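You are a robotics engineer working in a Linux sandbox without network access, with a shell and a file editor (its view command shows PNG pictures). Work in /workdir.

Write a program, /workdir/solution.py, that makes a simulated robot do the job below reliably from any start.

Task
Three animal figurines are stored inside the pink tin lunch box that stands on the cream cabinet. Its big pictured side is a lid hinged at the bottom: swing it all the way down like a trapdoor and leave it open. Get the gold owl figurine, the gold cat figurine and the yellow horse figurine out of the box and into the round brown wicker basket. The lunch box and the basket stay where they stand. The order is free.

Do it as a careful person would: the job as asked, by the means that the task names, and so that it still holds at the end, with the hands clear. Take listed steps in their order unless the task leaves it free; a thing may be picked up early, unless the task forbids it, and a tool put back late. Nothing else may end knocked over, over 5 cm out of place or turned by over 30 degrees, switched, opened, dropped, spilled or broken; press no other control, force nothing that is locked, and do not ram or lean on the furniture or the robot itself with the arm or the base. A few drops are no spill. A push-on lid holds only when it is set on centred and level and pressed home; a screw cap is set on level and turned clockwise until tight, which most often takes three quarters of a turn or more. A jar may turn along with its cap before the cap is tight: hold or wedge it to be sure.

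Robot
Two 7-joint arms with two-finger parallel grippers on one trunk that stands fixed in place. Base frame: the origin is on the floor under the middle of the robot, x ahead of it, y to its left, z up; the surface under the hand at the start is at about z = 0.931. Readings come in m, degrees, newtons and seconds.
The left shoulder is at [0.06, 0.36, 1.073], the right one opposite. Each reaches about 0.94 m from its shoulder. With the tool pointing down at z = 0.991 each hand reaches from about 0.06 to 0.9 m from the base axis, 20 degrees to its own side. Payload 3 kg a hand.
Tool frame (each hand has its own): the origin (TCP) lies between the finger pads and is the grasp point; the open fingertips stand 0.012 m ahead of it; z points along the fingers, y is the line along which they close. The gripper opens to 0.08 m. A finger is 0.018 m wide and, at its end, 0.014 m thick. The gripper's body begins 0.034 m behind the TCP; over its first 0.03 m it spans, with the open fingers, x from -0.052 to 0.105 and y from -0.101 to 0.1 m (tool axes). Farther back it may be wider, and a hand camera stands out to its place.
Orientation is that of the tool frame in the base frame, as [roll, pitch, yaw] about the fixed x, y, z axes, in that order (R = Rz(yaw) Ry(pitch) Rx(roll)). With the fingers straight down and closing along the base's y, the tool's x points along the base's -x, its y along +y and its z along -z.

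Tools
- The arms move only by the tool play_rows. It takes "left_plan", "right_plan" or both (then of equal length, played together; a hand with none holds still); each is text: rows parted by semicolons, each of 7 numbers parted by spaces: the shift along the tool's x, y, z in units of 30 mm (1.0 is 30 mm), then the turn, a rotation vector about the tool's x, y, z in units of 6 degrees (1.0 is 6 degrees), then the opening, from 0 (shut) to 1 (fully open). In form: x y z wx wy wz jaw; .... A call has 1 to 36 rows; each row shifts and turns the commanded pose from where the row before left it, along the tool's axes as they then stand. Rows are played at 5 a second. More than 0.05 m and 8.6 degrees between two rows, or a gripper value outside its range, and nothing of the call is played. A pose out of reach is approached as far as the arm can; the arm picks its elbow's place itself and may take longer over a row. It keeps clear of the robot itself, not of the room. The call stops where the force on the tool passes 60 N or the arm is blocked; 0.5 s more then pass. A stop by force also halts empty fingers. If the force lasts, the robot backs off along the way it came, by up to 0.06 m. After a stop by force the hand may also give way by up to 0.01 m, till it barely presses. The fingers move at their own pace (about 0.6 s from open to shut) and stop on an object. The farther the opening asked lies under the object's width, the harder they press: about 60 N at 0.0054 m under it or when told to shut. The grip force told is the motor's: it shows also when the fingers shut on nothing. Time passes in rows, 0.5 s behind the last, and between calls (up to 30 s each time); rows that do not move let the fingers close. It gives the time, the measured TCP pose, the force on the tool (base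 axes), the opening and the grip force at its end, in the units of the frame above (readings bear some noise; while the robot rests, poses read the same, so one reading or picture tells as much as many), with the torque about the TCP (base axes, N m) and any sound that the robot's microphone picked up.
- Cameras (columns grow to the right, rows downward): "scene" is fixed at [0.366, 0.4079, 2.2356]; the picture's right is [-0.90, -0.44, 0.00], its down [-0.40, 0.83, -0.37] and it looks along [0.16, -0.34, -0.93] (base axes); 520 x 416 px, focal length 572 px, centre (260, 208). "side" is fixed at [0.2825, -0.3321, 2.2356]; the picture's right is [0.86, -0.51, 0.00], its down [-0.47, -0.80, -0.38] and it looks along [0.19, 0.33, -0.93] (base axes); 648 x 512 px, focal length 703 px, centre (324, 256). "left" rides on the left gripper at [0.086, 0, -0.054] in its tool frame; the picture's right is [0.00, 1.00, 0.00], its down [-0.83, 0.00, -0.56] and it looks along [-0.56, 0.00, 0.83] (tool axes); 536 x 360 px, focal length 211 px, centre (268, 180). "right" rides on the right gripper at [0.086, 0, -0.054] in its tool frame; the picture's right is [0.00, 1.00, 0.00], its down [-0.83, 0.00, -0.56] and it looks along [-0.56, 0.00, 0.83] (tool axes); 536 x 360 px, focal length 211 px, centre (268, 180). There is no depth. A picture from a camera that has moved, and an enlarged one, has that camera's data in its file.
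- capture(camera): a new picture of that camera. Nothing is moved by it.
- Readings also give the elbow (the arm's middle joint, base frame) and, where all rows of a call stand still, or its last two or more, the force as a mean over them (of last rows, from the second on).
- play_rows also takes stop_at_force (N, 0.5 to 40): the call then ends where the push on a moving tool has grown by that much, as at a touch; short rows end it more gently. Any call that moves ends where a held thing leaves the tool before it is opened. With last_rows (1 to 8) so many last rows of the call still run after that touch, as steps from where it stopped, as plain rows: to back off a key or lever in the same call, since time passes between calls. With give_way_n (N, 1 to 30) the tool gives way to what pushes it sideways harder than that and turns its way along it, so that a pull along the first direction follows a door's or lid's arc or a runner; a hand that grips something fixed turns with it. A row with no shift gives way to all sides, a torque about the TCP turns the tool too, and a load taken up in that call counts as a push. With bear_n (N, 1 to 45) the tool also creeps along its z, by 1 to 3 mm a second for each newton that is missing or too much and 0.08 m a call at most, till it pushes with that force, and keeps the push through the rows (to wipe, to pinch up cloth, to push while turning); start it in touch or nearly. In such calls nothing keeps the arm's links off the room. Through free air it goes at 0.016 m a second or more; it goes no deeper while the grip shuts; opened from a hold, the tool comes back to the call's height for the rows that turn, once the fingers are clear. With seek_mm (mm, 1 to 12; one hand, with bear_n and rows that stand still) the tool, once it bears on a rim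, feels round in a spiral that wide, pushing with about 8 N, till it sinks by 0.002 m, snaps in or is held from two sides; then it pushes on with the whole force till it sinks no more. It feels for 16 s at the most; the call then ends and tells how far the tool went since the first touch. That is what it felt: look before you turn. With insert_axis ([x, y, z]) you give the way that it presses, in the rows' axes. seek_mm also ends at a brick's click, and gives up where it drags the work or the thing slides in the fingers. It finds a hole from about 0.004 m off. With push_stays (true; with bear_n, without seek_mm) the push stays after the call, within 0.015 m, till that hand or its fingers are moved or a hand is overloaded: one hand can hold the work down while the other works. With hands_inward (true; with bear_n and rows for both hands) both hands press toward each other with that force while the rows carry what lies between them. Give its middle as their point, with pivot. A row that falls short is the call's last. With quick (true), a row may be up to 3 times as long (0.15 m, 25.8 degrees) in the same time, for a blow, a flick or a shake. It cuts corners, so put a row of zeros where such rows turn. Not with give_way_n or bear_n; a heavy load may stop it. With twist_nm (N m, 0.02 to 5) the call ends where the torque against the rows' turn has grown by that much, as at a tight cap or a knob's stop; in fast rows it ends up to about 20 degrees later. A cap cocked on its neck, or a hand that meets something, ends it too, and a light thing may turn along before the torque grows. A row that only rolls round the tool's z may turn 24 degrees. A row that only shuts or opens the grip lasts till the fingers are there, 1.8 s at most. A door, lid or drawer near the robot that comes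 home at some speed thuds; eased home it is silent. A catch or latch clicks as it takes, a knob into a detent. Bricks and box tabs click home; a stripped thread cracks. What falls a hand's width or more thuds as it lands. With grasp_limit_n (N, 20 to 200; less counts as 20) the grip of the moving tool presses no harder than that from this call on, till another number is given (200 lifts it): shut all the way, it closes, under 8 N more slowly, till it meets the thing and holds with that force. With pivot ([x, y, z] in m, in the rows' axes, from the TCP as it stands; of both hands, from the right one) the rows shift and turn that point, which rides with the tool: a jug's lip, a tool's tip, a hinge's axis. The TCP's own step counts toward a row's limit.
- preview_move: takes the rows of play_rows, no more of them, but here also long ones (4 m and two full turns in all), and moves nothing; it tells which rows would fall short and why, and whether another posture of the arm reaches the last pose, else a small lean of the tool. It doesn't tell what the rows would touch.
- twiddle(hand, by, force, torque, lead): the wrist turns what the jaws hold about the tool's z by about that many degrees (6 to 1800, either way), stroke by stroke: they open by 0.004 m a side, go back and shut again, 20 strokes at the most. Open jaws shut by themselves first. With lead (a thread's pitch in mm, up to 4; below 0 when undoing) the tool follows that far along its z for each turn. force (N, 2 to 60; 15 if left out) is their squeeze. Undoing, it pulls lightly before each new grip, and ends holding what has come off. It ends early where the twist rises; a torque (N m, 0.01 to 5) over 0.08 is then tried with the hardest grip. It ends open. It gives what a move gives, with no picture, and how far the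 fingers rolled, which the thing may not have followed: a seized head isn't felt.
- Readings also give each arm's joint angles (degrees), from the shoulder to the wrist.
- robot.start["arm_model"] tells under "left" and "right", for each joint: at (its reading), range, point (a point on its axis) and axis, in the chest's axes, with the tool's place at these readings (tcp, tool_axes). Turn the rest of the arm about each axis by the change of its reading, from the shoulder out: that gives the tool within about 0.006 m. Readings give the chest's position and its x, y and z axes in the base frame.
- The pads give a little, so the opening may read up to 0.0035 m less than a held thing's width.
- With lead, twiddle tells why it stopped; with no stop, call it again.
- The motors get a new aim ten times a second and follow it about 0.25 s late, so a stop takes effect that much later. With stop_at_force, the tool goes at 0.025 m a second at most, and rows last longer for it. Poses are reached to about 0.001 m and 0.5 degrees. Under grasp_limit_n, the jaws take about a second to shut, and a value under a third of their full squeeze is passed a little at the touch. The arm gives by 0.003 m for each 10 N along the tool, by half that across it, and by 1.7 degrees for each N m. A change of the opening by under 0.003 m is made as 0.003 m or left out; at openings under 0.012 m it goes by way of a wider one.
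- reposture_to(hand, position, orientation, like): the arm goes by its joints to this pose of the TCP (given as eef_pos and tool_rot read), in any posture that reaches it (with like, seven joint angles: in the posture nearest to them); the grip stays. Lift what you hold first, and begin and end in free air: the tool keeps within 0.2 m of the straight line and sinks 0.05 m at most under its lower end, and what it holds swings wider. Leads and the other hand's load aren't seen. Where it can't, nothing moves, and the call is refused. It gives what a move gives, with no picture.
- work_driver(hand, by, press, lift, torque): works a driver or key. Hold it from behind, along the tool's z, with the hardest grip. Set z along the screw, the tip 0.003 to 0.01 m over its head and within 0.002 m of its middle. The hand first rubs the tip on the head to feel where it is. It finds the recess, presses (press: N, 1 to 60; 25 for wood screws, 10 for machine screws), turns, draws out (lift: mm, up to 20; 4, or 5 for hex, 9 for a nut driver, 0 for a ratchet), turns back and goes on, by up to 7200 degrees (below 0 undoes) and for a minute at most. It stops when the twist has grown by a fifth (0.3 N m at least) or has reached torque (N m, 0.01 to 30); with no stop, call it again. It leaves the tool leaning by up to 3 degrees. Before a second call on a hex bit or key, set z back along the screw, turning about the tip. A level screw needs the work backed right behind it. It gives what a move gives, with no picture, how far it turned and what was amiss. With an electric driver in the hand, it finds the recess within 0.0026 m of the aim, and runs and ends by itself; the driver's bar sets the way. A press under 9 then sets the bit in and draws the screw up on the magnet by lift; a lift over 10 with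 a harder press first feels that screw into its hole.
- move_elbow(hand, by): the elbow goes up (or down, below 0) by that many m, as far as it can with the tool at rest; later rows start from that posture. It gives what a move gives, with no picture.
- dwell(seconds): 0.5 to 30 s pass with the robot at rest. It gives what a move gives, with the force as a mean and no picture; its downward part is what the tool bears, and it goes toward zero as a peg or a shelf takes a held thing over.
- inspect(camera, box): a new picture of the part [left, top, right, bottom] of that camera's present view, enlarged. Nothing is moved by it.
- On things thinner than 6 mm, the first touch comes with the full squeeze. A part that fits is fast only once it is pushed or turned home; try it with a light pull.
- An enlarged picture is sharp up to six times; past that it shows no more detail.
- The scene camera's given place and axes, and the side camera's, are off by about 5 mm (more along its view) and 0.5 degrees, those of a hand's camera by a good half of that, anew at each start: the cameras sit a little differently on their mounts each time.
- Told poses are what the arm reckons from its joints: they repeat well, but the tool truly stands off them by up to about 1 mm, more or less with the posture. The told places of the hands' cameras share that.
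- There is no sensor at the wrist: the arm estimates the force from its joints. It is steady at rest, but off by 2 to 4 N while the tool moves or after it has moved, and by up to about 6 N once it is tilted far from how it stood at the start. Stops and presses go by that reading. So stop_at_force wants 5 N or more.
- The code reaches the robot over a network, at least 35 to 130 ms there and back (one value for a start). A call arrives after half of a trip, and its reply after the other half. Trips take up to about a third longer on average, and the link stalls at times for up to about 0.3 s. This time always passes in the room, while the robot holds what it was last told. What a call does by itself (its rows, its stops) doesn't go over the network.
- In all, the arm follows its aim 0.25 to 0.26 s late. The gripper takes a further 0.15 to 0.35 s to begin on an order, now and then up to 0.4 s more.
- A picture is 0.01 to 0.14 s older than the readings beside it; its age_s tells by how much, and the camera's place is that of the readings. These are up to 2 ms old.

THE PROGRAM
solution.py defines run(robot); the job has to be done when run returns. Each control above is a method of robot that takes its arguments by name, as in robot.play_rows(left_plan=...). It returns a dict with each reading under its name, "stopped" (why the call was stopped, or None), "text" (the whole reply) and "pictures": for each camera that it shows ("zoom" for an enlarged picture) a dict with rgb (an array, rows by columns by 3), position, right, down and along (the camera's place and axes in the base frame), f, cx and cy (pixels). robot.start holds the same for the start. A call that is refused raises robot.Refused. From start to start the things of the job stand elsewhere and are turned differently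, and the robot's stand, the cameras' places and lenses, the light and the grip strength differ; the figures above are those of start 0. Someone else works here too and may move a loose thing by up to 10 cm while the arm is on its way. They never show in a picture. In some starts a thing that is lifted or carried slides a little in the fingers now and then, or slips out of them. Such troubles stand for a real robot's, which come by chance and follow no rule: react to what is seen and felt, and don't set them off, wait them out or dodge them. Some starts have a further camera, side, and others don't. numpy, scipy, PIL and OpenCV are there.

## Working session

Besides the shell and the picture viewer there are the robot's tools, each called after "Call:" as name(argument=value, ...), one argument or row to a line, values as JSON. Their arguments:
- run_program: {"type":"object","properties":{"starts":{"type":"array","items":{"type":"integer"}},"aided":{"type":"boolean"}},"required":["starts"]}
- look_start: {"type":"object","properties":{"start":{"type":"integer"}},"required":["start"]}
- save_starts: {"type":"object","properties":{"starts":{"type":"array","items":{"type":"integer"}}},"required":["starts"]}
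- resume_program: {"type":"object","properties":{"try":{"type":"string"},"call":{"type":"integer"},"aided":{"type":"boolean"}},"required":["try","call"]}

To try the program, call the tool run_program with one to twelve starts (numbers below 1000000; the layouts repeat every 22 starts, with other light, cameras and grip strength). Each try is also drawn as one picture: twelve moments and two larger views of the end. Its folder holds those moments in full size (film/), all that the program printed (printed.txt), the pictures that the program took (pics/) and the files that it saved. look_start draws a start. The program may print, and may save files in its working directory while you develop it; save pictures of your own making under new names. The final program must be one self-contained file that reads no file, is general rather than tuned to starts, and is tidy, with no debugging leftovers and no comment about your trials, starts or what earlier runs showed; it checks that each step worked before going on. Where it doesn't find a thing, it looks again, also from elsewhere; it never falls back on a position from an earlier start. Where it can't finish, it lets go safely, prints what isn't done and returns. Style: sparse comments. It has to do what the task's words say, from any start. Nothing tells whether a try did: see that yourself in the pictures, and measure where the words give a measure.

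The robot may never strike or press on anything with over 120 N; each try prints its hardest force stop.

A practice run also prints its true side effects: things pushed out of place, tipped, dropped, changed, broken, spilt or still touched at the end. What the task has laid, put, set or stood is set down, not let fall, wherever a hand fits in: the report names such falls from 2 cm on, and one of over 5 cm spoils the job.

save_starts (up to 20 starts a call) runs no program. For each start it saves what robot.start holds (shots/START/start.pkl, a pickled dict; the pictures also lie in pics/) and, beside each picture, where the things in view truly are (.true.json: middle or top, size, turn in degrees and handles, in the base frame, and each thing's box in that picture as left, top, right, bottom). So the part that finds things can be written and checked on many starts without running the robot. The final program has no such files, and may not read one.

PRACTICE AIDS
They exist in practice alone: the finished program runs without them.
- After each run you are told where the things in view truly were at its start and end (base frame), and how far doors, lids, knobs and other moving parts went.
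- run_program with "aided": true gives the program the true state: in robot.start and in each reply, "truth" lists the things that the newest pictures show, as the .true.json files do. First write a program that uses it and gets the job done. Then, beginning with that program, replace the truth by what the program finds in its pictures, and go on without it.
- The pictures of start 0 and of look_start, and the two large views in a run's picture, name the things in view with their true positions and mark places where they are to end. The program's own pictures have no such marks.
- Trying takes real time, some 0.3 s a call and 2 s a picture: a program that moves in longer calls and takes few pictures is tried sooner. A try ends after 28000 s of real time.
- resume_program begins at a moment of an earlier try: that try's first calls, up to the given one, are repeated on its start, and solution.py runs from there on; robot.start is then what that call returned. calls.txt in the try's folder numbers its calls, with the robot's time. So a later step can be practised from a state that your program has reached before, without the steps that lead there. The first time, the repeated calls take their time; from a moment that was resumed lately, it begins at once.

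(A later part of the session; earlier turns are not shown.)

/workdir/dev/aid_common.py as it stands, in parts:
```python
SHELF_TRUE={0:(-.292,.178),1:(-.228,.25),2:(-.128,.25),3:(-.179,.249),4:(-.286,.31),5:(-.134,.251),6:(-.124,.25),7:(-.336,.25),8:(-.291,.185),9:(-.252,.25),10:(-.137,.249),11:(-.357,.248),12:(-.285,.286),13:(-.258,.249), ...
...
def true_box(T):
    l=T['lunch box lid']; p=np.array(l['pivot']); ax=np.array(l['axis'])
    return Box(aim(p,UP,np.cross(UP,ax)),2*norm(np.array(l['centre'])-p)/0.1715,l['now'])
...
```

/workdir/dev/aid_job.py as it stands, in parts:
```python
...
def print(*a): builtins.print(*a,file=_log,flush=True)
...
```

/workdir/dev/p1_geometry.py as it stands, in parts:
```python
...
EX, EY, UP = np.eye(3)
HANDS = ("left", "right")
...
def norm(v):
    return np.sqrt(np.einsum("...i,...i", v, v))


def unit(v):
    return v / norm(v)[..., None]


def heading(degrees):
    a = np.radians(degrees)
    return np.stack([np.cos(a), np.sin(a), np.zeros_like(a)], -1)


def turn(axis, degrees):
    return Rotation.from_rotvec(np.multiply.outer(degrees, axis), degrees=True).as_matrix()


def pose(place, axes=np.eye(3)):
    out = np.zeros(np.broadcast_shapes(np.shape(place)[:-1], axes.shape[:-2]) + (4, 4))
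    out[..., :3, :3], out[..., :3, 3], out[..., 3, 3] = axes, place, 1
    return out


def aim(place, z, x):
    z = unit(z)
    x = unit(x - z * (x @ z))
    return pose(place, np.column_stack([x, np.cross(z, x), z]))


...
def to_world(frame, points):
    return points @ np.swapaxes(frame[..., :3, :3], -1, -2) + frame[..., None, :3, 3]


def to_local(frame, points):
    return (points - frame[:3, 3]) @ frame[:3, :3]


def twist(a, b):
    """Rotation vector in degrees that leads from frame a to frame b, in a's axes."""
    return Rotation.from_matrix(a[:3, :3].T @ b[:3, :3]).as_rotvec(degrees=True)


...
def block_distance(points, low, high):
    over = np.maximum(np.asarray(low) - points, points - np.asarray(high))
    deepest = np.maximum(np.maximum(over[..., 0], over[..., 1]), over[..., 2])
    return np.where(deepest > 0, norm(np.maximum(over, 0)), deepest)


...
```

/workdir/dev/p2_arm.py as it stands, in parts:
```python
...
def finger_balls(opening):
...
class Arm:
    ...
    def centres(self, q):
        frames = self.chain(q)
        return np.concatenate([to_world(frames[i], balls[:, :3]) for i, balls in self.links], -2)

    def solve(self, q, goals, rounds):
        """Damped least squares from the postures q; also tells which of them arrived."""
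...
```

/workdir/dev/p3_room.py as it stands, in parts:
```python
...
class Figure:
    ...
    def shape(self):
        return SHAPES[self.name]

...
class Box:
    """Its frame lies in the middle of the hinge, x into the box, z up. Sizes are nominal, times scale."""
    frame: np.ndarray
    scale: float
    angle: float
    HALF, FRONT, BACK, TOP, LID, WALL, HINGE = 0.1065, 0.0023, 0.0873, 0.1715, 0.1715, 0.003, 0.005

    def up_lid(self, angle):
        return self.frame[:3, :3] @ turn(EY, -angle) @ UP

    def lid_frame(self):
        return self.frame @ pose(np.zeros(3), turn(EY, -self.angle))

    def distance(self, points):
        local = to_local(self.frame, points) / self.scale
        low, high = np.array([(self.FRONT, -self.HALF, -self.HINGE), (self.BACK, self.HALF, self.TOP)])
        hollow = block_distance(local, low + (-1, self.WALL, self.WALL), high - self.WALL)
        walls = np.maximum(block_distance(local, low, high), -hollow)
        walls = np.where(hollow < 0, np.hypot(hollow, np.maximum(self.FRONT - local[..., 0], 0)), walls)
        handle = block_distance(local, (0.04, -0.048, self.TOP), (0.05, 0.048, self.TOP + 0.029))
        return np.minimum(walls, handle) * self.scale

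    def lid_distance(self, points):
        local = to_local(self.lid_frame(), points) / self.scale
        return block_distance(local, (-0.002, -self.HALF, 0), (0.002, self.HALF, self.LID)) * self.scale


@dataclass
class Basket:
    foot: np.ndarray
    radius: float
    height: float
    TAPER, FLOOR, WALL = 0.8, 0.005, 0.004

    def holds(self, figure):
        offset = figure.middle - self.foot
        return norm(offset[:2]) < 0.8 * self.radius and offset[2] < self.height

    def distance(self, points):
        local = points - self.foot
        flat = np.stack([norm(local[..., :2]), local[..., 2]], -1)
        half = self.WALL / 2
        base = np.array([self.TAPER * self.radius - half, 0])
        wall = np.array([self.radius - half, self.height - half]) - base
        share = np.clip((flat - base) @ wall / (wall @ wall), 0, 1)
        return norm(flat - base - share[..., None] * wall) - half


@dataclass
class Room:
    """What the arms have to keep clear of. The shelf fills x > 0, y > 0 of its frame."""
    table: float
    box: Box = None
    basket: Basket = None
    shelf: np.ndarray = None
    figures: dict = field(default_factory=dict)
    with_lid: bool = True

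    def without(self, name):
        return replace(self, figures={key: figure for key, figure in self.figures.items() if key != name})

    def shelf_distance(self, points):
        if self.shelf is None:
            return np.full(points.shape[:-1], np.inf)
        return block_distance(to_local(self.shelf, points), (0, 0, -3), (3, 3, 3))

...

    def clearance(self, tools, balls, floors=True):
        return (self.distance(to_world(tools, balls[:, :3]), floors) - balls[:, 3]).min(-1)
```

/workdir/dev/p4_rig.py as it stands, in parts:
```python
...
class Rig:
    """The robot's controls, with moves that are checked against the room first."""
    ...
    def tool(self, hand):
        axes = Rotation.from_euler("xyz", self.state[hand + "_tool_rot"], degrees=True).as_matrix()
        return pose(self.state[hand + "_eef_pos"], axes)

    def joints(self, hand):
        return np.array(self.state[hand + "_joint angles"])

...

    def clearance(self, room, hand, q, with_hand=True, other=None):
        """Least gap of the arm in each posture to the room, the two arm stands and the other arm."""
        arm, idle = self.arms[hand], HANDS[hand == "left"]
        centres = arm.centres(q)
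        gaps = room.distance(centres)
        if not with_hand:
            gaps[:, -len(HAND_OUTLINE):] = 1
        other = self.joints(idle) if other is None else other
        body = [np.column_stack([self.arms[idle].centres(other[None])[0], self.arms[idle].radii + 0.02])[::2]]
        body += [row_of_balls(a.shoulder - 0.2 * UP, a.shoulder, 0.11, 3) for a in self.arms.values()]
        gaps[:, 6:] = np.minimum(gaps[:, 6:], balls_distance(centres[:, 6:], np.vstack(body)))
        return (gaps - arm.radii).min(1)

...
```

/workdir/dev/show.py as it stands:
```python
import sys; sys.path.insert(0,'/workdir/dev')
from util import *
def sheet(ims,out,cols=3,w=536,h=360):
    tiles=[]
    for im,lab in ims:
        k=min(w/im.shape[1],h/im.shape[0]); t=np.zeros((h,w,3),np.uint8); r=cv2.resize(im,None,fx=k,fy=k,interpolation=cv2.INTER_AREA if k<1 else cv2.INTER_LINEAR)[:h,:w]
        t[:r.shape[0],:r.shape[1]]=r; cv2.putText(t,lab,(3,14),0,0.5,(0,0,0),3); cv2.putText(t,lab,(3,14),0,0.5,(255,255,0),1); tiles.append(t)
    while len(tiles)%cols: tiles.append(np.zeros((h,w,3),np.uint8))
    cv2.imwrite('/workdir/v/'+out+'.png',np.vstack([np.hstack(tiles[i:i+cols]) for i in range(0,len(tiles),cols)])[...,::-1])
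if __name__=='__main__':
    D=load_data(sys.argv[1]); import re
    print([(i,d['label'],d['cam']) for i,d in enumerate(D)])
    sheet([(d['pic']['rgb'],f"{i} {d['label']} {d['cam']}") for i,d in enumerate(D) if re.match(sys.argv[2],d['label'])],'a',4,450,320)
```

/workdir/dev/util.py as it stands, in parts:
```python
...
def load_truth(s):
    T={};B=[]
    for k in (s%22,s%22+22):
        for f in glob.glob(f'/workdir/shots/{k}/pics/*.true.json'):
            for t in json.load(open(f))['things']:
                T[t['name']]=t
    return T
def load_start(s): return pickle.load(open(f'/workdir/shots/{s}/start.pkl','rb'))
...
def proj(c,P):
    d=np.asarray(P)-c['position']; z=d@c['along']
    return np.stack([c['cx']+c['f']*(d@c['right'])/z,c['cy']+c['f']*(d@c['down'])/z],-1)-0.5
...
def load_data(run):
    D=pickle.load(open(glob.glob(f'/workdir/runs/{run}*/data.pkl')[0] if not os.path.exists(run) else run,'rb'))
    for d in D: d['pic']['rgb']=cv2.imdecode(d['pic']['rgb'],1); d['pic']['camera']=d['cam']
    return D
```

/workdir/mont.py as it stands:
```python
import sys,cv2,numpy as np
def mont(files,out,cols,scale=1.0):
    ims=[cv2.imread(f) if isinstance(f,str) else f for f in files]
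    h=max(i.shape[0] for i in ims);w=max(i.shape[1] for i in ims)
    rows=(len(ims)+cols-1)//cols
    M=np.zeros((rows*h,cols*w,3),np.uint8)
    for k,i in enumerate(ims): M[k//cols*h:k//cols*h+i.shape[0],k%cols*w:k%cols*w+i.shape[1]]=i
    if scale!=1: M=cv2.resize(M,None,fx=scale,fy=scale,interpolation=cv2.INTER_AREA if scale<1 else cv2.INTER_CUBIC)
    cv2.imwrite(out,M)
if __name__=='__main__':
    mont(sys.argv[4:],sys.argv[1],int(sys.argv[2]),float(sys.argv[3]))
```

View /workdir/v/a.png

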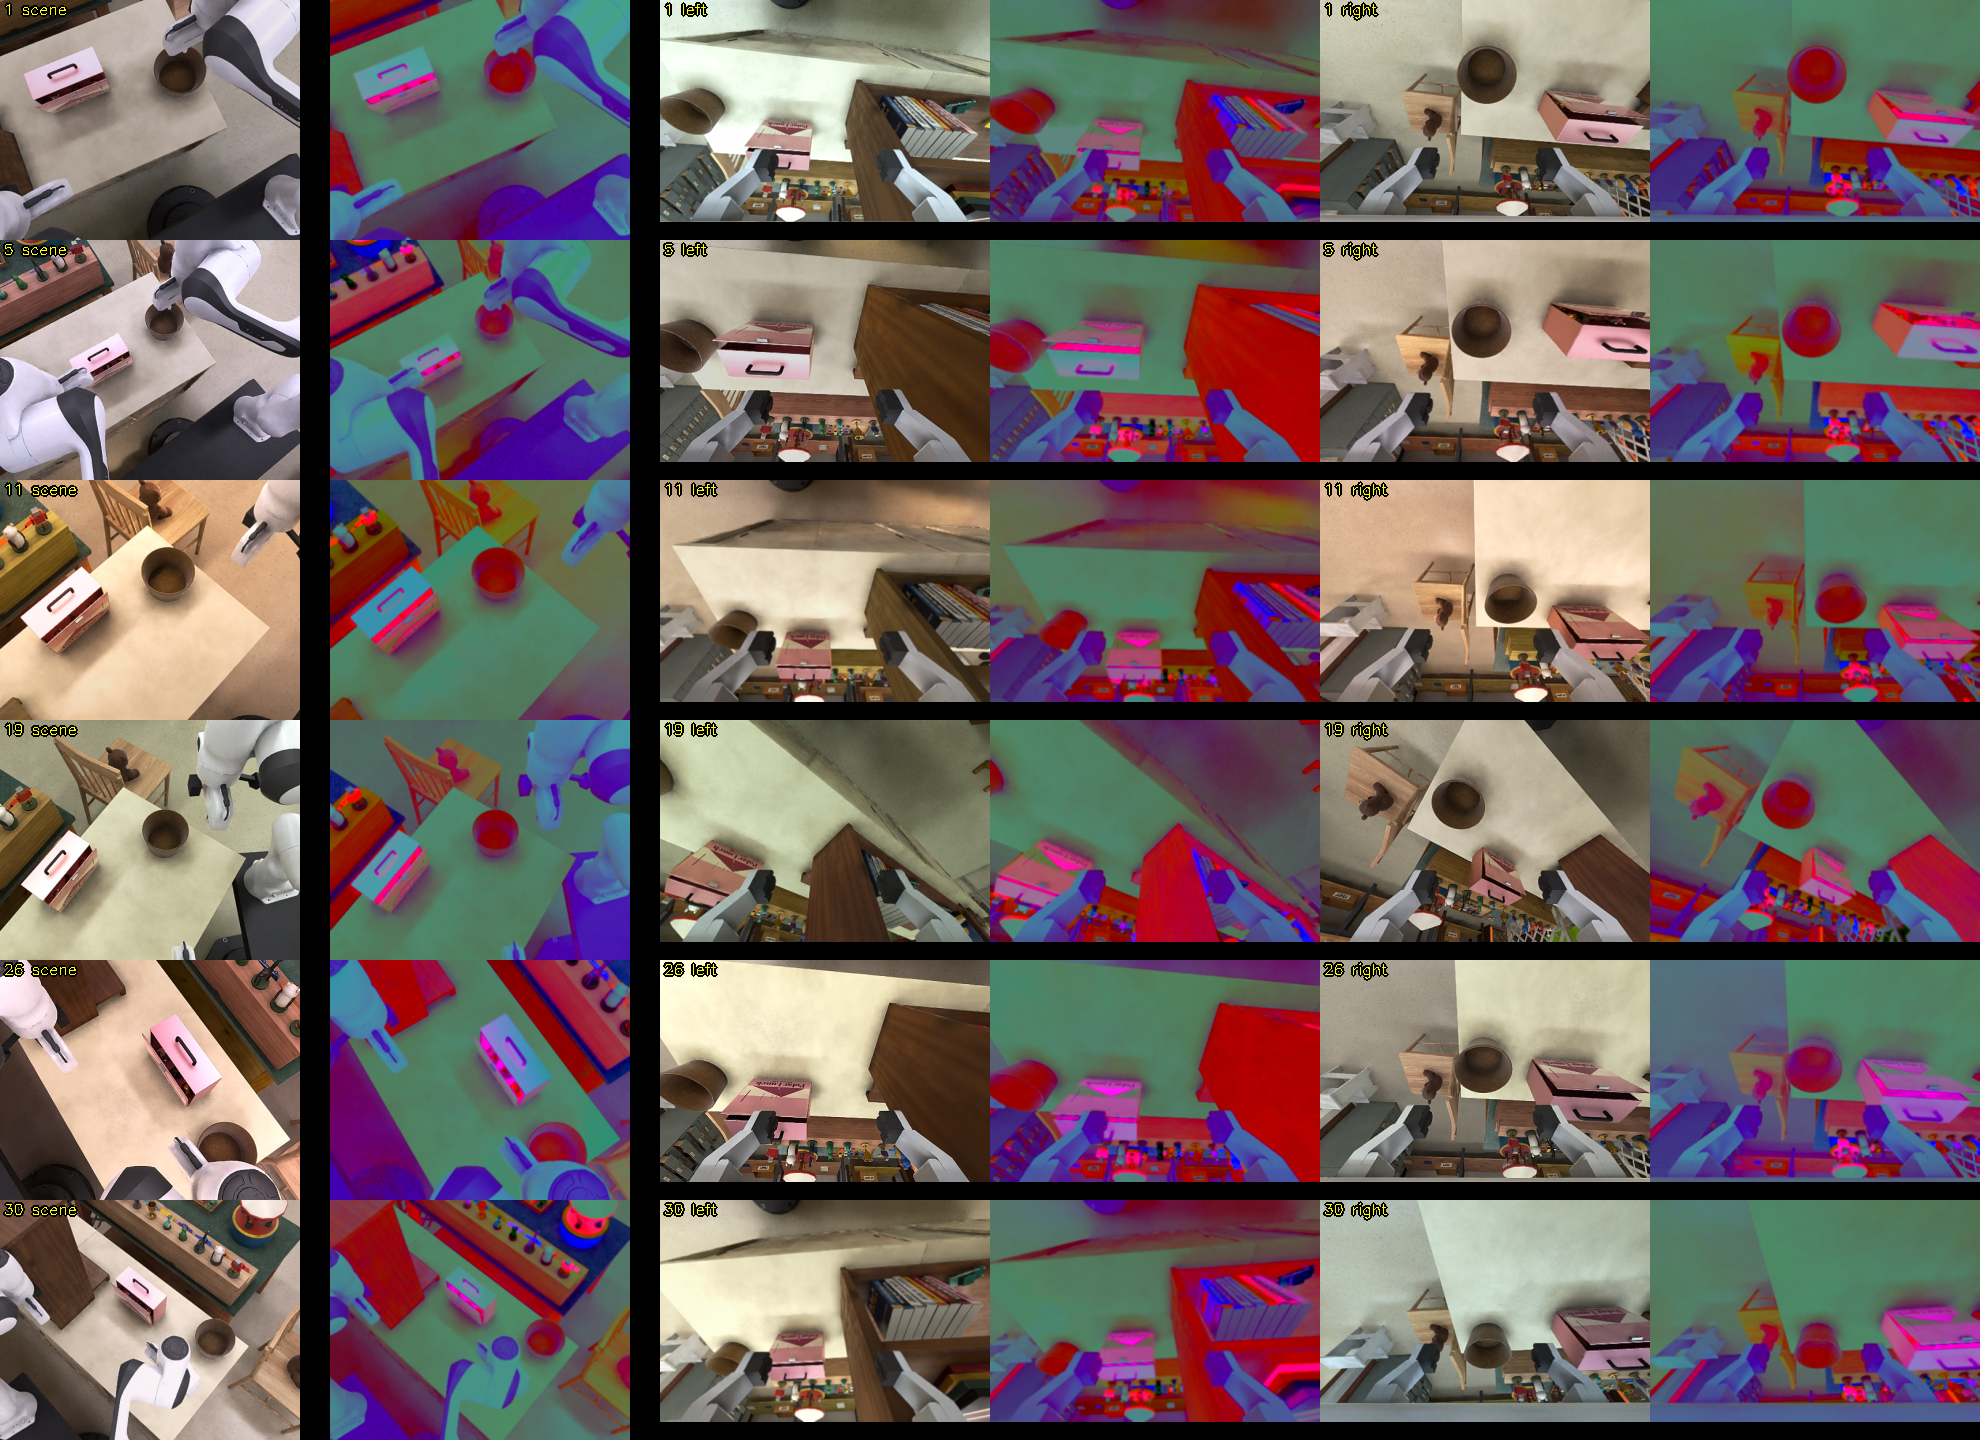

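```bash
cd /workdir && export OMP_NUM_THREADS=1 && python - <<'E'
import re
p='dev/p1_geometry.py'; s=open(p).read()
s=s.rstrip('\n')+'''


def ring_strokes(middle, radius, count):
    """Strokes are pairs of points close together; they stand for bits of an edge."""
    return middle + radius * heading(np.linspace(0, 360, count, endpoint=False)[:, None] + (0, 0.5))


def line_strokes(a, b, count):
    share = (np.arange(count) + 0.5)[:, None, None] / count + np.array([[0], [0.001]])
    return a + share * (b - a)


def block_strokes(low, high, eye, counts):
    """Strokes along a block's edges, and how many of the two faces at each are turned to the eye."""
    bounds, strokes, facing = np.array([low, high]), [], []
    for axis, i, j in product(range(3), (0, 1), (0, 1)):
        sides = np.roll([[0, i, j], [1, i, j]], axis, 1)
        ends = bounds[sides, range(3)]
        strokes.append(line_strokes(*ends, counts[axis]))
        facing += [np.delete((eye > ends[0]) == sides[0], axis).sum()] * counts[axis]
    return np.vstack(strokes), np.array(facing)


'''
open(p,'w').write(s)
p='dev/p3_room.py'; s=open(p).read()
s=s.replace('''        return block_distance(local, (-0.002, -self.HALF, 0), (0.002, self.HALF, self.LID)) * self.scale
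''','''        return block_distance(local, (-0.002, -self.HALF, 0), (0.002, self.HALF, self.LID)) * self.scale

    def changed(self, by):
        frame = pose(self.frame[:3, 3] + by[:3], turn(UP, by[3]) @ self.frame[:3, :3])
        return Box(frame, self.scale + by[4], self.angle + by[5])

    def outline(self, eye):
        """Strokes along the edges, and which of them can show from the eye."""
        body, facing = block_strokes((self.FRONT, -self.HALF, -self.HINGE), (self.BACK, self.HALF, self.TOP),
                                     to_local(self.frame, eye) / self.scale, (7, 14, 12))
        near_rim = (body[:, 0, 0] == self.FRONT) & (facing == 2)
        body[near_rim] = np.clip(body[near_rim], (0, self.WALL - self.HALF, -1),
                                 (1, self.HALF - self.WALL, self.TOP - self.WALL))
        shown = (facing > 0) & (body[:, 0, 2] > 0)
        lid, facing = block_strokes((self.LIDA, -self.LHALF, 0), (self.LIDB, self.LHALF, self.LID),
                                    to_local(self.lid_frame(), eye) / self.scale, (0, 14, 12))
        return (np.vstack([to_world(self.frame, body * self.scale), to_world(self.lid_frame(), lid * self.scale)]),
                np.append(shown, (facing == 1) & (lid[:, 0, 2] > 0)))
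''').replace('''0.1715, 0.003, 0.005
''','''0.1715, 0.002, 0.005
    LIDA, LIDB, LHALF = -0.002, 0.002, 0.1065
''').replace('''        return norm(flat - base - share[..., None] * wall) - half
''','''        return norm(flat - base - share[..., None] * wall) - half

    def changed(self, by):
        return Basket(self.foot + (*by[:2], 0), self.radius + by[2], self.height + by[3])

    def outline(self, eye):
        """The outer edge of the far rim, the inner edge of the near one, and the wall's outline."""
        top, away = self.foot + self.height * UP, eye - self.foot
        level = self.radius * (self.TAPER + (1 - self.TAPER) * away[2] / self.height)
        grazing = np.degrees(np.arccos(min(level / norm(away[:2]), 1)))
        bearing = np.degrees(np.arctan2(away[1], away[0]))
        rings = [ring_strokes(top - self.DROP * UP, self.radius, 48), ring_strokes(top, self.radius - self.WALL, 48),
                 ring_strokes(self.foot, self.TAPER * self.radius, 48)]
        near = np.abs((np.arange(48) * 7.5 - bearing + 180) % 360 - 180) < grazing
        sides = [line_strokes(self.foot + self.TAPER * self.radius * side, top + (self.radius - self.LIP) * side, 6)
                 for side in heading(bearing + np.array([-grazing, grazing]))]
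        return np.vstack(rings + sides), np.concatenate([~near, near, near, np.full(12, grazing > 25)])
''').replace('''0.8, 0.005, 0.004
''','''0.8, 0.005, 0.004
    DROP, LIP = 0.001, 0.0
''').replace('''    def clearance(self, tools, balls, floors=True):''','''    def shows(self, eye, points):
        """Which of the points aren't hidden from the eye."""
        way, gone, free = unit(eye - points), np.full(len(points), 0.005), np.ones(len(points), bool)
        things = replace(self, table=-1.0, shelf=None)
        for _ in range(24):
            gap = things.distance(points + np.minimum(gone, norm(eye - points))[:, None] * way)
            free &= gap > 0.0004
            gone += np.maximum(gap, 0.0025)
        return free

    def clearance(self, tools, balls, floors=True):''')
open(p,'w').write(s)
E
cat > dev/p6_sight.py <<'E'
# ---------------------------------------------------------------- pictures

CAMERAS = ("scene", "side", *HANDS)
TO_TONES = np.array([[1 / 3, 1 / 3, 1 / 3], [1, -1, 0], [0, -1, 1]], np.float32).T


def ramp(value, no, yes):
    """Runs from -1 at no to 1 at yes."""
    return np.clip(2 * (value - no) / (yes - no) - 1, -1, 1)


def sample(image, pixels):
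    spots = np.clip(pixels, -99, 9999).astype(np.float32).reshape(len(pixels), -1, 2)
    return cv2.remap(image, spots, None, cv2.INTER_LINEAR).reshape(pixels.shape[:-1] + image.shape[2:])


def lattice(frame, xs, ys):
    return to_world(frame, np.stack(np.meshgrid(xs, ys, 0.0, indexing="ij"), -1)[:, :, 0])


class View:
    """A picture as tones: the logarithms of brightness, red over green and blue over green."""

    def __init__(self, camera, picture, robot_balls):
        self.index = CAMERAS.index(camera)
        self.told = aim(picture["position"], np.array(picture["along"]), np.array(picture["right"]))
        self.frame = self.told
        self.focal, self.centre = picture["f"], np.array([picture["cx"], picture["cy"]]) - 0.5
        rgb = cv2.GaussianBlur(np.asarray(picture["rgb"], np.float32), (0, 0), 0.8)
        self.glare = (rgb.max(-1) > 250).astype(np.float32)
        self.tones = np.log(rgb + 12) @ TO_TONES
        away = robot_balls[:, :3] - self.eye
        cover = np.sqrt(np.maximum(norm(away) ** 2 - robot_balls[:, 3] ** 2, 0))
        free = (self.rays(4) @ away.T < cover).all(-1)
        self.free = cv2.resize(free.astype(np.float32), rgb.shape[1::-1], interpolation=cv2.INTER_NEAREST)

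    @property
    def eye(self):
        return self.frame[:3, 3]

    def corrected(self, offset):
        return self.told @ pose(offset[:3], turn(offset[3:], 1))

    def rays(self, step):
        rows, columns = self.tones.shape[:2]
        pixels = np.stack(np.meshgrid(np.arange(0, columns, step), np.arange(0, rows, step)), -1) + (step - 1) / 2
        flat = (pixels - self.centre) / self.focal
        return unit(np.dstack([flat, np.ones(flat.shape[:2])])) @ self.frame[:3, :3].T

    def project(self, points, frame=None):
        local = to_local(self.frame if frame is None else frame, points)
        return self.centre + self.focal * local[..., :2] / np.maximum(local[..., 2:], 1e-4)

    def pixels_per_metre(self, points):
        return self.focal / np.maximum(to_local(self.frame, points)[..., 2], 0.02)

    def commonest_tone(self, points):
        """The commonest of the brighter tones at the points; None if few of them are in sight."""
        pixels = self.project(points.reshape(-1, 3))
        tones = sample(self.tones, pixels)[sample(self.free * (1 - self.glare), pixels) > 0.99]
        if len(tones) < 40:
            return None
        tones = tones[tones[:, 0] > np.percentile(tones[:, 0], 95) - 0.4]
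        tones = tones[::1 + len(tones) // 400]
        alike = norm((tones[:, None] - tones) / (0.25, 0.03, 0.03)) < 1
        return tones[alike[alike.sum(1).argmax()]].mean(0)

    def find_edges(self, strokes, span):
        """Looks across each stroke for an edge. Gives the normals, the distances in pixels, and which had one."""
        ends = self.project(strokes)
        along = unit(ends[:, 1] - ends[:, 0])
        normals = along[:, ::-1] * (1, -1)
        reach = np.maximum(span * self.pixels_per_metre(strokes[:, 0]), 3)[:, None]
        share = np.linspace(-1, 1, 49)
        spots = (ends[:, None, :1] + (reach * share)[..., None, None] * normals[:, None, None]
                 + np.linspace(-3, 3, 4)[:, None] * along[:, None, None])
        step = (np.maximum(reach / 24, 1) * normals)[:, None, None]
        contrast = norm((sample(self.tones, spots + step) - sample(self.tones, spots - step)).mean(2) * (1, 2, 2))
        peaks = (contrast == ndimage.maximum_filter1d(contrast, 3, axis=1)) & (np.abs(share) < 1) & (contrast > 0.05)
        merit = peaks * contrast / (contrast + 0.2) * np.exp(-share ** 2)
        return normals, reach[:, 0] * share[merit.argmax(1)], peaks.any(1)


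def visible_strokes(thing, view, room):
    strokes, shown = thing.outline(view.eye)
    pixels = view.project(strokes[:, 0])
    inside = (pixels > 4).all(1) & (pixels < np.array(view.free.shape[::-1]) - 5).all(1)
    shown = np.flatnonzero(shown & inside & (sample(view.free, pixels) > 0.99))
    return shown[room.shows(view.eye, strokes[shown, 0])]


def fit_edges(thing, views, room, spans, covariance, offsets=None):
    """Draws the thing's outline onto the edges in the views, as an iterated Kalman update.

    With offsets, the cameras' misplacements are found too; they follow the thing's own unknowns in the
    covariance. Returns the thing, the share of its outline that met an edge, the covariance and the offsets.
    """
    own = len(covariance) - (0 if offsets is None else offsets.size)
    prior, change = np.linalg.inv(covariance), np.zeros(len(covariance))
    for span in spans:
        now, slopes, misses, scales, shown_count = thing.changed(change[:own]), [], [], [], 0
        for view in views:
            slot = slice(own + 6 * view.index, own + 6 * view.index + 6)
            if offsets is not None:
                view.frame = view.corrected(offsets[view.index] + change[slot])
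            shown = visible_strokes(now, view, room.with_thing(now))
            if not len(shown):
                continue
            strokes = now.outline(view.eye)[0][shown]
            normals, distances, found = view.find_edges(strokes, span)
            moved = np.tile(view.project(strokes[:, 0]), (len(change), 1, 1))
            moved[:own] = [view.project(thing.changed(change[:own] + step).outline(view.eye)[0][shown, 0])
                           for step in 1e-5 * np.eye(own)]
            if offsets is not None:
                moved[slot] = [view.project(strokes[:, 0], view.corrected(offsets[view.index] + change[slot] + step))
                               for step in 1e-5 * np.eye(6)]
            slopes.append(((moved - view.project(strokes[:, 0])) * normals).sum(-1).T[found] / 1e-5)
            misses.append(distances[found])
            scales.append(view.pixels_per_metre(strokes[found, 0]))
            shown_count += len(shown)
        if shown_count < 15:
            return thing, 0.0, covariance, offsets
        slopes, scales = np.vstack(slopes), np.concatenate(scales)
        targets = np.concatenate(misses) + slopes @ change
        for width in (0.8, 0.5, 0.3, 0.25):
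            misses = targets - slopes @ change
            weights = (1 + (misses / (width * np.maximum(span * scales, 3))) ** 2) ** -2
            weights /= 1 + ((0.001 + 0.1 * span) * scales) ** 2
            information = prior + slopes.T * weights @ slopes
            change = np.linalg.solve(information, slopes.T * weights @ targets)
    share = (np.abs(misses) < 0.7 + 0.0005 * scales).sum() / shown_count
    if offsets is not None:
        offsets = offsets + change[own:].reshape(offsets.shape)
    return thing.changed(change[:own]), share, np.linalg.inv(information), offsets


def pink(view):
    light, red, blue = cv2.split(view.tones)
    return np.minimum(ramp(0.5 * red + blue + 0.12 * np.minimum(light, 0), 0.02, 0.1),
                      ramp(light + red, -0.9, -0.5))


def brown(view):
    light, red, blue = cv2.split(view.tones)
    return np.minimum.reduce([ramp(light, -0.45, -0.75), ramp(red, -0.05, 0.08), ramp(red + blue, 0.65, 0.45)])


def votes(views, maps, points):
    """What the views' maps say of the points, summed; a view that doesn't show a point says nothing."""
    return sum(sample(shade * view.free, view.project(points)) for view, shade in zip(views, maps))


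def summits(scores, count):
    tops = np.flatnonzero(scores == ndimage.maximum_filter(scores, 5))
    return zip(*np.unravel_index(tops[np.argsort(-scores.flat[tops])[:count]], scores.shape))


def guess_boxes(views, table, angle):
    """Places where a block of the box's size looks pink from all sides."""
    floor = lattice(pose(table * UP), np.arange(0.2, 1.2, 0.01), np.arange(-0.8, 0.8, 0.01))
    maps = [pink(view) for view in views]
    column = sum(votes(views, maps, floor + height * UP) for height in (0.01, 0.05, 0.13, 0.17))
    patch = lattice(np.eye(4), *[np.arange(-14, 15) * 0.01] * 2)
    yaws = np.arange(-70, 71, 5)
    depth = (Box.BACK + 0.01) / 2
    stamps = [1 + ramp(block_distance(patch @ turn(UP, yaw), (-depth, -Box.HALF, -1), (depth, Box.HALF, 1)),
                       0.005, -0.005) for yaw in yaws]
    scores = np.array([cv2.filter2D(column, -1, stamp / stamp.sum()) for stamp in stamps])
    return [Box(pose(floor[i, j] + Box.HINGE * UP - (Box.BACK - depth) * heading(yaws[k]), turn(UP, yaws[k])),
                1.0, angle) for k, i, j in summits(scores, 3)]


def guess_baskets(views, table):
    """Places where a tub of the basket's size looks brown from all sides, and what is round it doesn't."""
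    floor = lattice(pose(table * UP), np.arange(0.1, 1.2, 0.01), np.arange(-0.9, 0.9, 0.01))
    maps = [brown(view) for view in views]
    column = sum(votes(views, maps, floor + height * UP) for height in (0.04, 0.07, 0.095))
    radius = norm(lattice(np.eye(4), *[np.arange(-12, 13) * 0.01] * 2))
    inner, outer = radius < 0.075, (radius > 0.085) & (radius < 0.125)
    scores = cv2.filter2D(column, -1, inner / inner.sum() - 0.8 * outer / outer.sum())
    return [Basket(floor[i, j], 0.081, 0.097) for i, j in summits(scores, 3)]


def find_shelf(views, box, table):
    """The near corner of the dark shelf beside the box, as a frame that is square with the box."""
    frame = pose((*box.frame[:2, 3], table), box.frame[:3, :3])
    floor = lattice(frame, np.arange(-0.6, 0.2, 0.005), np.arange(0.08, 0.55, 0.005))
    seen = np.array([votes([view], [ramp(view.tones[..., 0], -0.6, -0.9)], floor) for view in views])
    dark = np.where(seen.min(0) < 0, seen.min(0), seen.max(0))
    stamp = np.zeros((41, 41))
    stamp[14:, 14:] = -1 / (27 ** 2 - 21 ** 2)
    stamp[20:, 20:] = 1 / 21 ** 2
    scores = cv2.filter2D(dark, -1, stamp, borderType=cv2.BORDER_CONSTANT)
    i, j = next(summits(scores, 1))
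    return pose(floor[i, j], frame[:3, :3]) if scores[i, j] > 1 else None


E
python - <<'E'
p='/workdir/dev/p3_room.py'; s=open(p).read()
s=s.replace('''    def shelf_distance(self, points):''','''    def with_thing(self, thing):
        if isinstance(thing, Figure):
            return self.without(thing.name)
        return replace(self, box=thing) if isinstance(thing, Box) else replace(self, basket=None)

    def shelf_distance(self, points):''')
open(p,'w').write(s)
p='/workdir/dev/p4_rig.py'; s=open(p).read()
s=s.replace('''    def clearance(self, room, hand, q,''','''    def balls_before(self, camera):
        """The parts of the robot that may stand in the camera's way."""
        balls = []
        for hand, arm in self.arms.items():
            if hand == camera:
                fingers = finger_balls(self.width(hand))
                balls.append(np.column_stack([to_world(self.tool(hand), fingers[:, :3]), fingers[:, 3] + 0.005]))
            else:
                balls.append(np.column_stack([arm.centres(self.joints(hand)[None])[0], arm.radii + 0.004]))
        return np.vstack(balls)

    def clearance(self, room, hand, q,''')
open(p,'w').write(s)
E
cat >> dev/util.py <<'E'
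class FakeRobot:
    Refused=ValueError
    def __init__(s,start): s.start=start
_RIG=[]
def rig_at(start):
    if not _RIG: _RIG.append(Rig(FakeRobot(load_start(0))))
    _RIG[0].state=dict(start); return _RIG[0]
def rig_of(d):
    st={}
    for h in HANDS:
        st[h+'_eef_pos']=d['tools'][h][:3,3]; st[h+'_tool_rot']=Rotation.from_matrix(d['tools'][h][:3,:3]).as_euler('xyz',degrees=True); st[h+'_joint angles']=d['q'][h]; st[h+'_gripper_width']=d['w'][h]
    return rig_at(st)
def overlay(rgb,view,things,room,k=1):
    im=cv2.resize((rgb*(0.55+0.45*view.free[...,None])).astype(np.uint8),None,fx=k,fy=k,interpolation=cv2.INTER_CUBIC)
    for t in things:
        s=t.outline(view.eye)[0][visible_strokes(t,view,room.with_thing(t)),0]
        for u in (view.project(s)+0.5)*k-0.5: cv2.circle(im,tuple((u*16).astype(int)),16,(0,255,255),-1,cv2.LINE_AA,4)
    return im
def box_err(b,t): return np.r_[to_local(t.frame,b.frame[:3,3])*1000,twist(t.frame,b.frame)[2],(b.scale-t.scale)*100,b.angle-t.angle].round(1)
E
cat > dev/t3.py <<'E'
import sys,time; sys.path.insert(0,'/workdir/dev')
from show import *
L=[]
for s in map(int,sys.argv[1:]):
    S=load_start(s); rig=rig_at(S); T={}
    for f in glob.glob(f'/workdir/shots/{s}/pics/*.true.json'):
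        for t in json.load(open(f))['things']: T[t['name']]=t
    tb=true_box(T); bt=T['wicker basket']
    t0=time.process_time()
    views=[View(c,p,rig.balls_before(c)) for c,p in S['pictures'].items()]
    for v in views: v.tones-=v.commonest_tone(lattice(pose(0.93*UP),np.arange(0.4,0.85,0.015),np.arange(-0.4,0.3,0.015)))
    room=Room(0.93); out=[]
    cov=np.diag(np.r_[0.03,0.03,0.01,8,0.03,6,[0.005,0.005,0.01,0.5,0.5,0.5]*2,[0.003,0.003,0.004,0.3,0.3,0.3]*2]**2)
    G=guess_boxes(views,0.93,7)
    for g in G[:1]:
        b,share,c2,off=fit_edges(g,views,room,(0.025,0.018,0.012,0.008,0.005,0.003,0.003),cov,np.zeros((4,6)))
    for v in views: v.frame=v.corrected(off[v.index])
    room=Room(b.frame[2,3]-0.005,b); sh=find_shelf(views,b,room.table)
    B=[fit_edges(g,views,room,(0.02,0.012,0.006,0.004),np.diag([0.03,0.03,0.005,0.006])**2)[:2] for g in guess_baskets(views,room.table)[:2]]
    k=B[0][0]
    print(s,box_err(G[0],tb)[[0,1,3]].round(),box_err(b,tb),'%.2f'%share,'shelf',None if sh is None else ((to_local(tb.frame,sh[:3,3])[:2]-SHELF_TRUE[s%22])*1000).round(),'bask',
      (np.r_[k.foot[:2]-bt['centre'][:2],k.radius-bt['size'][0]/2,k.foot[2]+k.height-bt['foot_top_z'][1]]*1000).round(),np.round([x[1] for x in B],2),'%.1fs'%(time.process_time()-t0))
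    L+=[(overlay(S['pictures'][CAMERAS[v.index]]['rgb'],v,[b,k],room),f'{s}') for v in views]
sheet(L[:12],'a',4,500,360)
E
python dev/t3.py $(seq 0 21)
```

```text
0 [ 9. -7.  2.] [-5.7 -2.   1.6 -0.   0.2 -6.7] 0.87 shelf [11.  0.] bask [-6. -0. -2.  6.] [0.8  0.29] 0.6s
1 [15.  3.  1.] [-0.2  1.9 -3.2  0.4  0.3 -6.7] 0.85 shelf [16.  6.] bask [ 0.  1. -1.  0.] [0.79 0.33] 0.6s
2 [19. -6.  1.] [ 6.4 -0.3 -8.2  0.3  0.3 -6.6] 0.81 shelf [18. 74.] bask [ 3. -1. -0. -5.] [0.56 0.32] 0.6s
3 [38. 15. -1.] [ 8.7  6.2 -7.1 -0.4 -1.7 -6.6] 0.76 shelf [24. 18.] bask [ 4.  3.  0. -6.] [0.64 0.31] 0.6s
4 [13.  7. -0.] [-3.8 -0.1 -1.4  0.7  0.2 -6.6] 0.89 shelf [8. 1.] bask [-4.  0. -2.  3.] [0.81 0.22] 0.6s
5 [ 15.   0. -11.] [ 3.   1.1 -0.7 -2.6 -2.1 -0.2] 0.58 shelf [3. 6.] bask [ 0. -2. -0. -1.] [0.69 0.29] 0.6s
6 [ 20. -16.  -2.] [-4.2 -4.1  1.1  0.1  0.2 -6.8] 0.80 shelf [15.  1.] bask [-4. -4. -2.  4.] [0.74 0.27] 0.6s
7 [16.  4. -1.] [-8.1 -4.  -1.7  0.   0.6 -6.6] 0.84 shelf [13. 11.] bask [-7. -0. -3.  0.] [0.72 0.22] 0.6s
8 [15. -2.  0.] [-5.4  0.2  1.1 -0.  -1.2 -6.6] 0.87 shelf [16. 10.] bask [-6.  1. -1.  0.] [0.76 0.19] 0.6s
9 [18. -1. -3.] [-1.   0.5  1.1  0.1 -0.1 -6.7] 0.78 shelf [16.  5.] bask [-2. -2.  0.  3.] [0.53 0.31] 0.6s
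10 [16. -6. -2.] [ 1.  -0.1 -3.9  0.5  0.1 -6.8] 0.84 shelf [6. 5.] bask [ 3. -4. -0. -4.] [0.61 0.12] 0.5s
11 [22. -7. -3.] [-4.5 -3.2 -1.4  0.2  2.2 -6.7] 0.75 shelf [12. 23.] bask [-5. -3. -2.  7.] [0.78 0.25] 0.5s
12 [18. -2.  3.] [ 0.2 -2.9 -5.6  0.   1.2 -6.8] 0.89 shelf [-5.  1.] bask [-0. -4. -1. -1.] [0.85 0.28] 0.5s
13 [18. 10. -1.] [-0.9  2.9  0.1 -0.1  0.6 -6.8] 0.84 shelf [23.  9.] bask [ 1.  4. -1.  0.] [0.76 0.31] 0.5s
14 [14. -5.  0.] [ 0.5 -0.6 -0.3  0.2  0.2 -6.8] 0.86 shelf [17.  3.] bask [ 2. -0. -2.  4.] [0.76 0.22] 0.5s
15 [13.  1.  0.] [-2.7 -2.9  2.5  0.5 -1.2 -6.6] 0.83 shelf [16.  1.] bask [-2. -1. -1.  5.] [0.79 0.38] 0.5s
16 [8. 2. 6.] [-4.1 -1.1 -0.8  0.7  0.5 -6.7] 0.83 shelf [8. 6.] bask [-2. -1. -2.  2.] [0.79 0.34] 0.6s
17 [ 21.  15. -11.] [ 1.5  0.9 -2.7 -1.7  0.9 -6.2] 0.70 shelf [16.  7.] bask [ 1. -2. -1.  3.] [0.72 0.32] 0.6s
18 [13. -6.  8.] [-2.2 -2.  -3.6  0.4  1.3 -6.6] 0.84 shelf [21.  9.] bask [-3. -1. -3.  1.] [0.63 0.28] 0.5s
19 [12.  8. -2.] [-5.1  0.2 -1.6  0.2  1.1 -6.7] 0.86 shelf [13.  8.] bask [-1.  2. -1. -1.] [0.78 0.31] 0.5s
20 [18. -2.  5.] [-1.7 -0.7 -3.3  0.7  0.9 -6.9] 0.84 shelf [18.  7.] bask [-0. -3.  1. -1.] [0.57 0.23] 0.6s
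21 [ 8.  3. -0.] [-1.7  0.5 -1.1 -0.1  0.4 -6.7] 0.84 shelf [-1.  6.] bask [-3.  1. -1.  2.] [0.73 0.23] 0.6s
```

```bash
cd /workdir && export OMP_NUM_THREADS=1 && python dev/t3.py 2 3 5 && python -c "
import sys; sys.path.insert(0,'dev')
from util import *
print(load_truth(2)['lunch box lid']); print(load_data('007_start49')[0]['truth']['lunch box lid'])"
```

```text
2 [19. -6.  1.] [ 6.4 -0.3 -8.2  0.3  0.3 -6.6] 0.81 shelf [18. 74.] bask [ 3. -1. -0. -5.] [0.56 0.32] 0.6s
3 [38. 15. -1.] [ 8.7  6.2 -7.1 -0.4 -1.7 -6.6] 0.76 shelf [24. 18.] bask [ 4.  3.  0. -6.] [0.64 0.31] 0.6s
5 [ 15.   0. -11.] [ 3.   1.1 -0.7 -2.6 -2.1 -0.2] 0.58 shelf [3. 6.] bask [ 0. -2. -0. -1.] [0.69 0.29] 0.6s
{'name': 'lunch box lid', 'centre': [0.581, 0.17, 1.016], 'handles': [[0.565, 0.169, 1.092]], 'moves': 'turns', 'axis': [0.07, -1.0, 0.0], 'pivot': [0.592, 0.171, 0.93], 'now': 7.0, 'shut_open': [0.0, 90.0], 'box': [125, 182, 252, 235]}
{'name': 'lunch box lid', 'centre': [0.537, 0.092, 1.018], 'handles': [[0.522, 0.093, 1.09]], 'moves': 'turns', 'axis': [-0.07, -1.0, 0.0], 'pivot': [0.548, 0.091, 0.935], 'now': 7.0, 'shut_open': [0.0, 90.0]}
```

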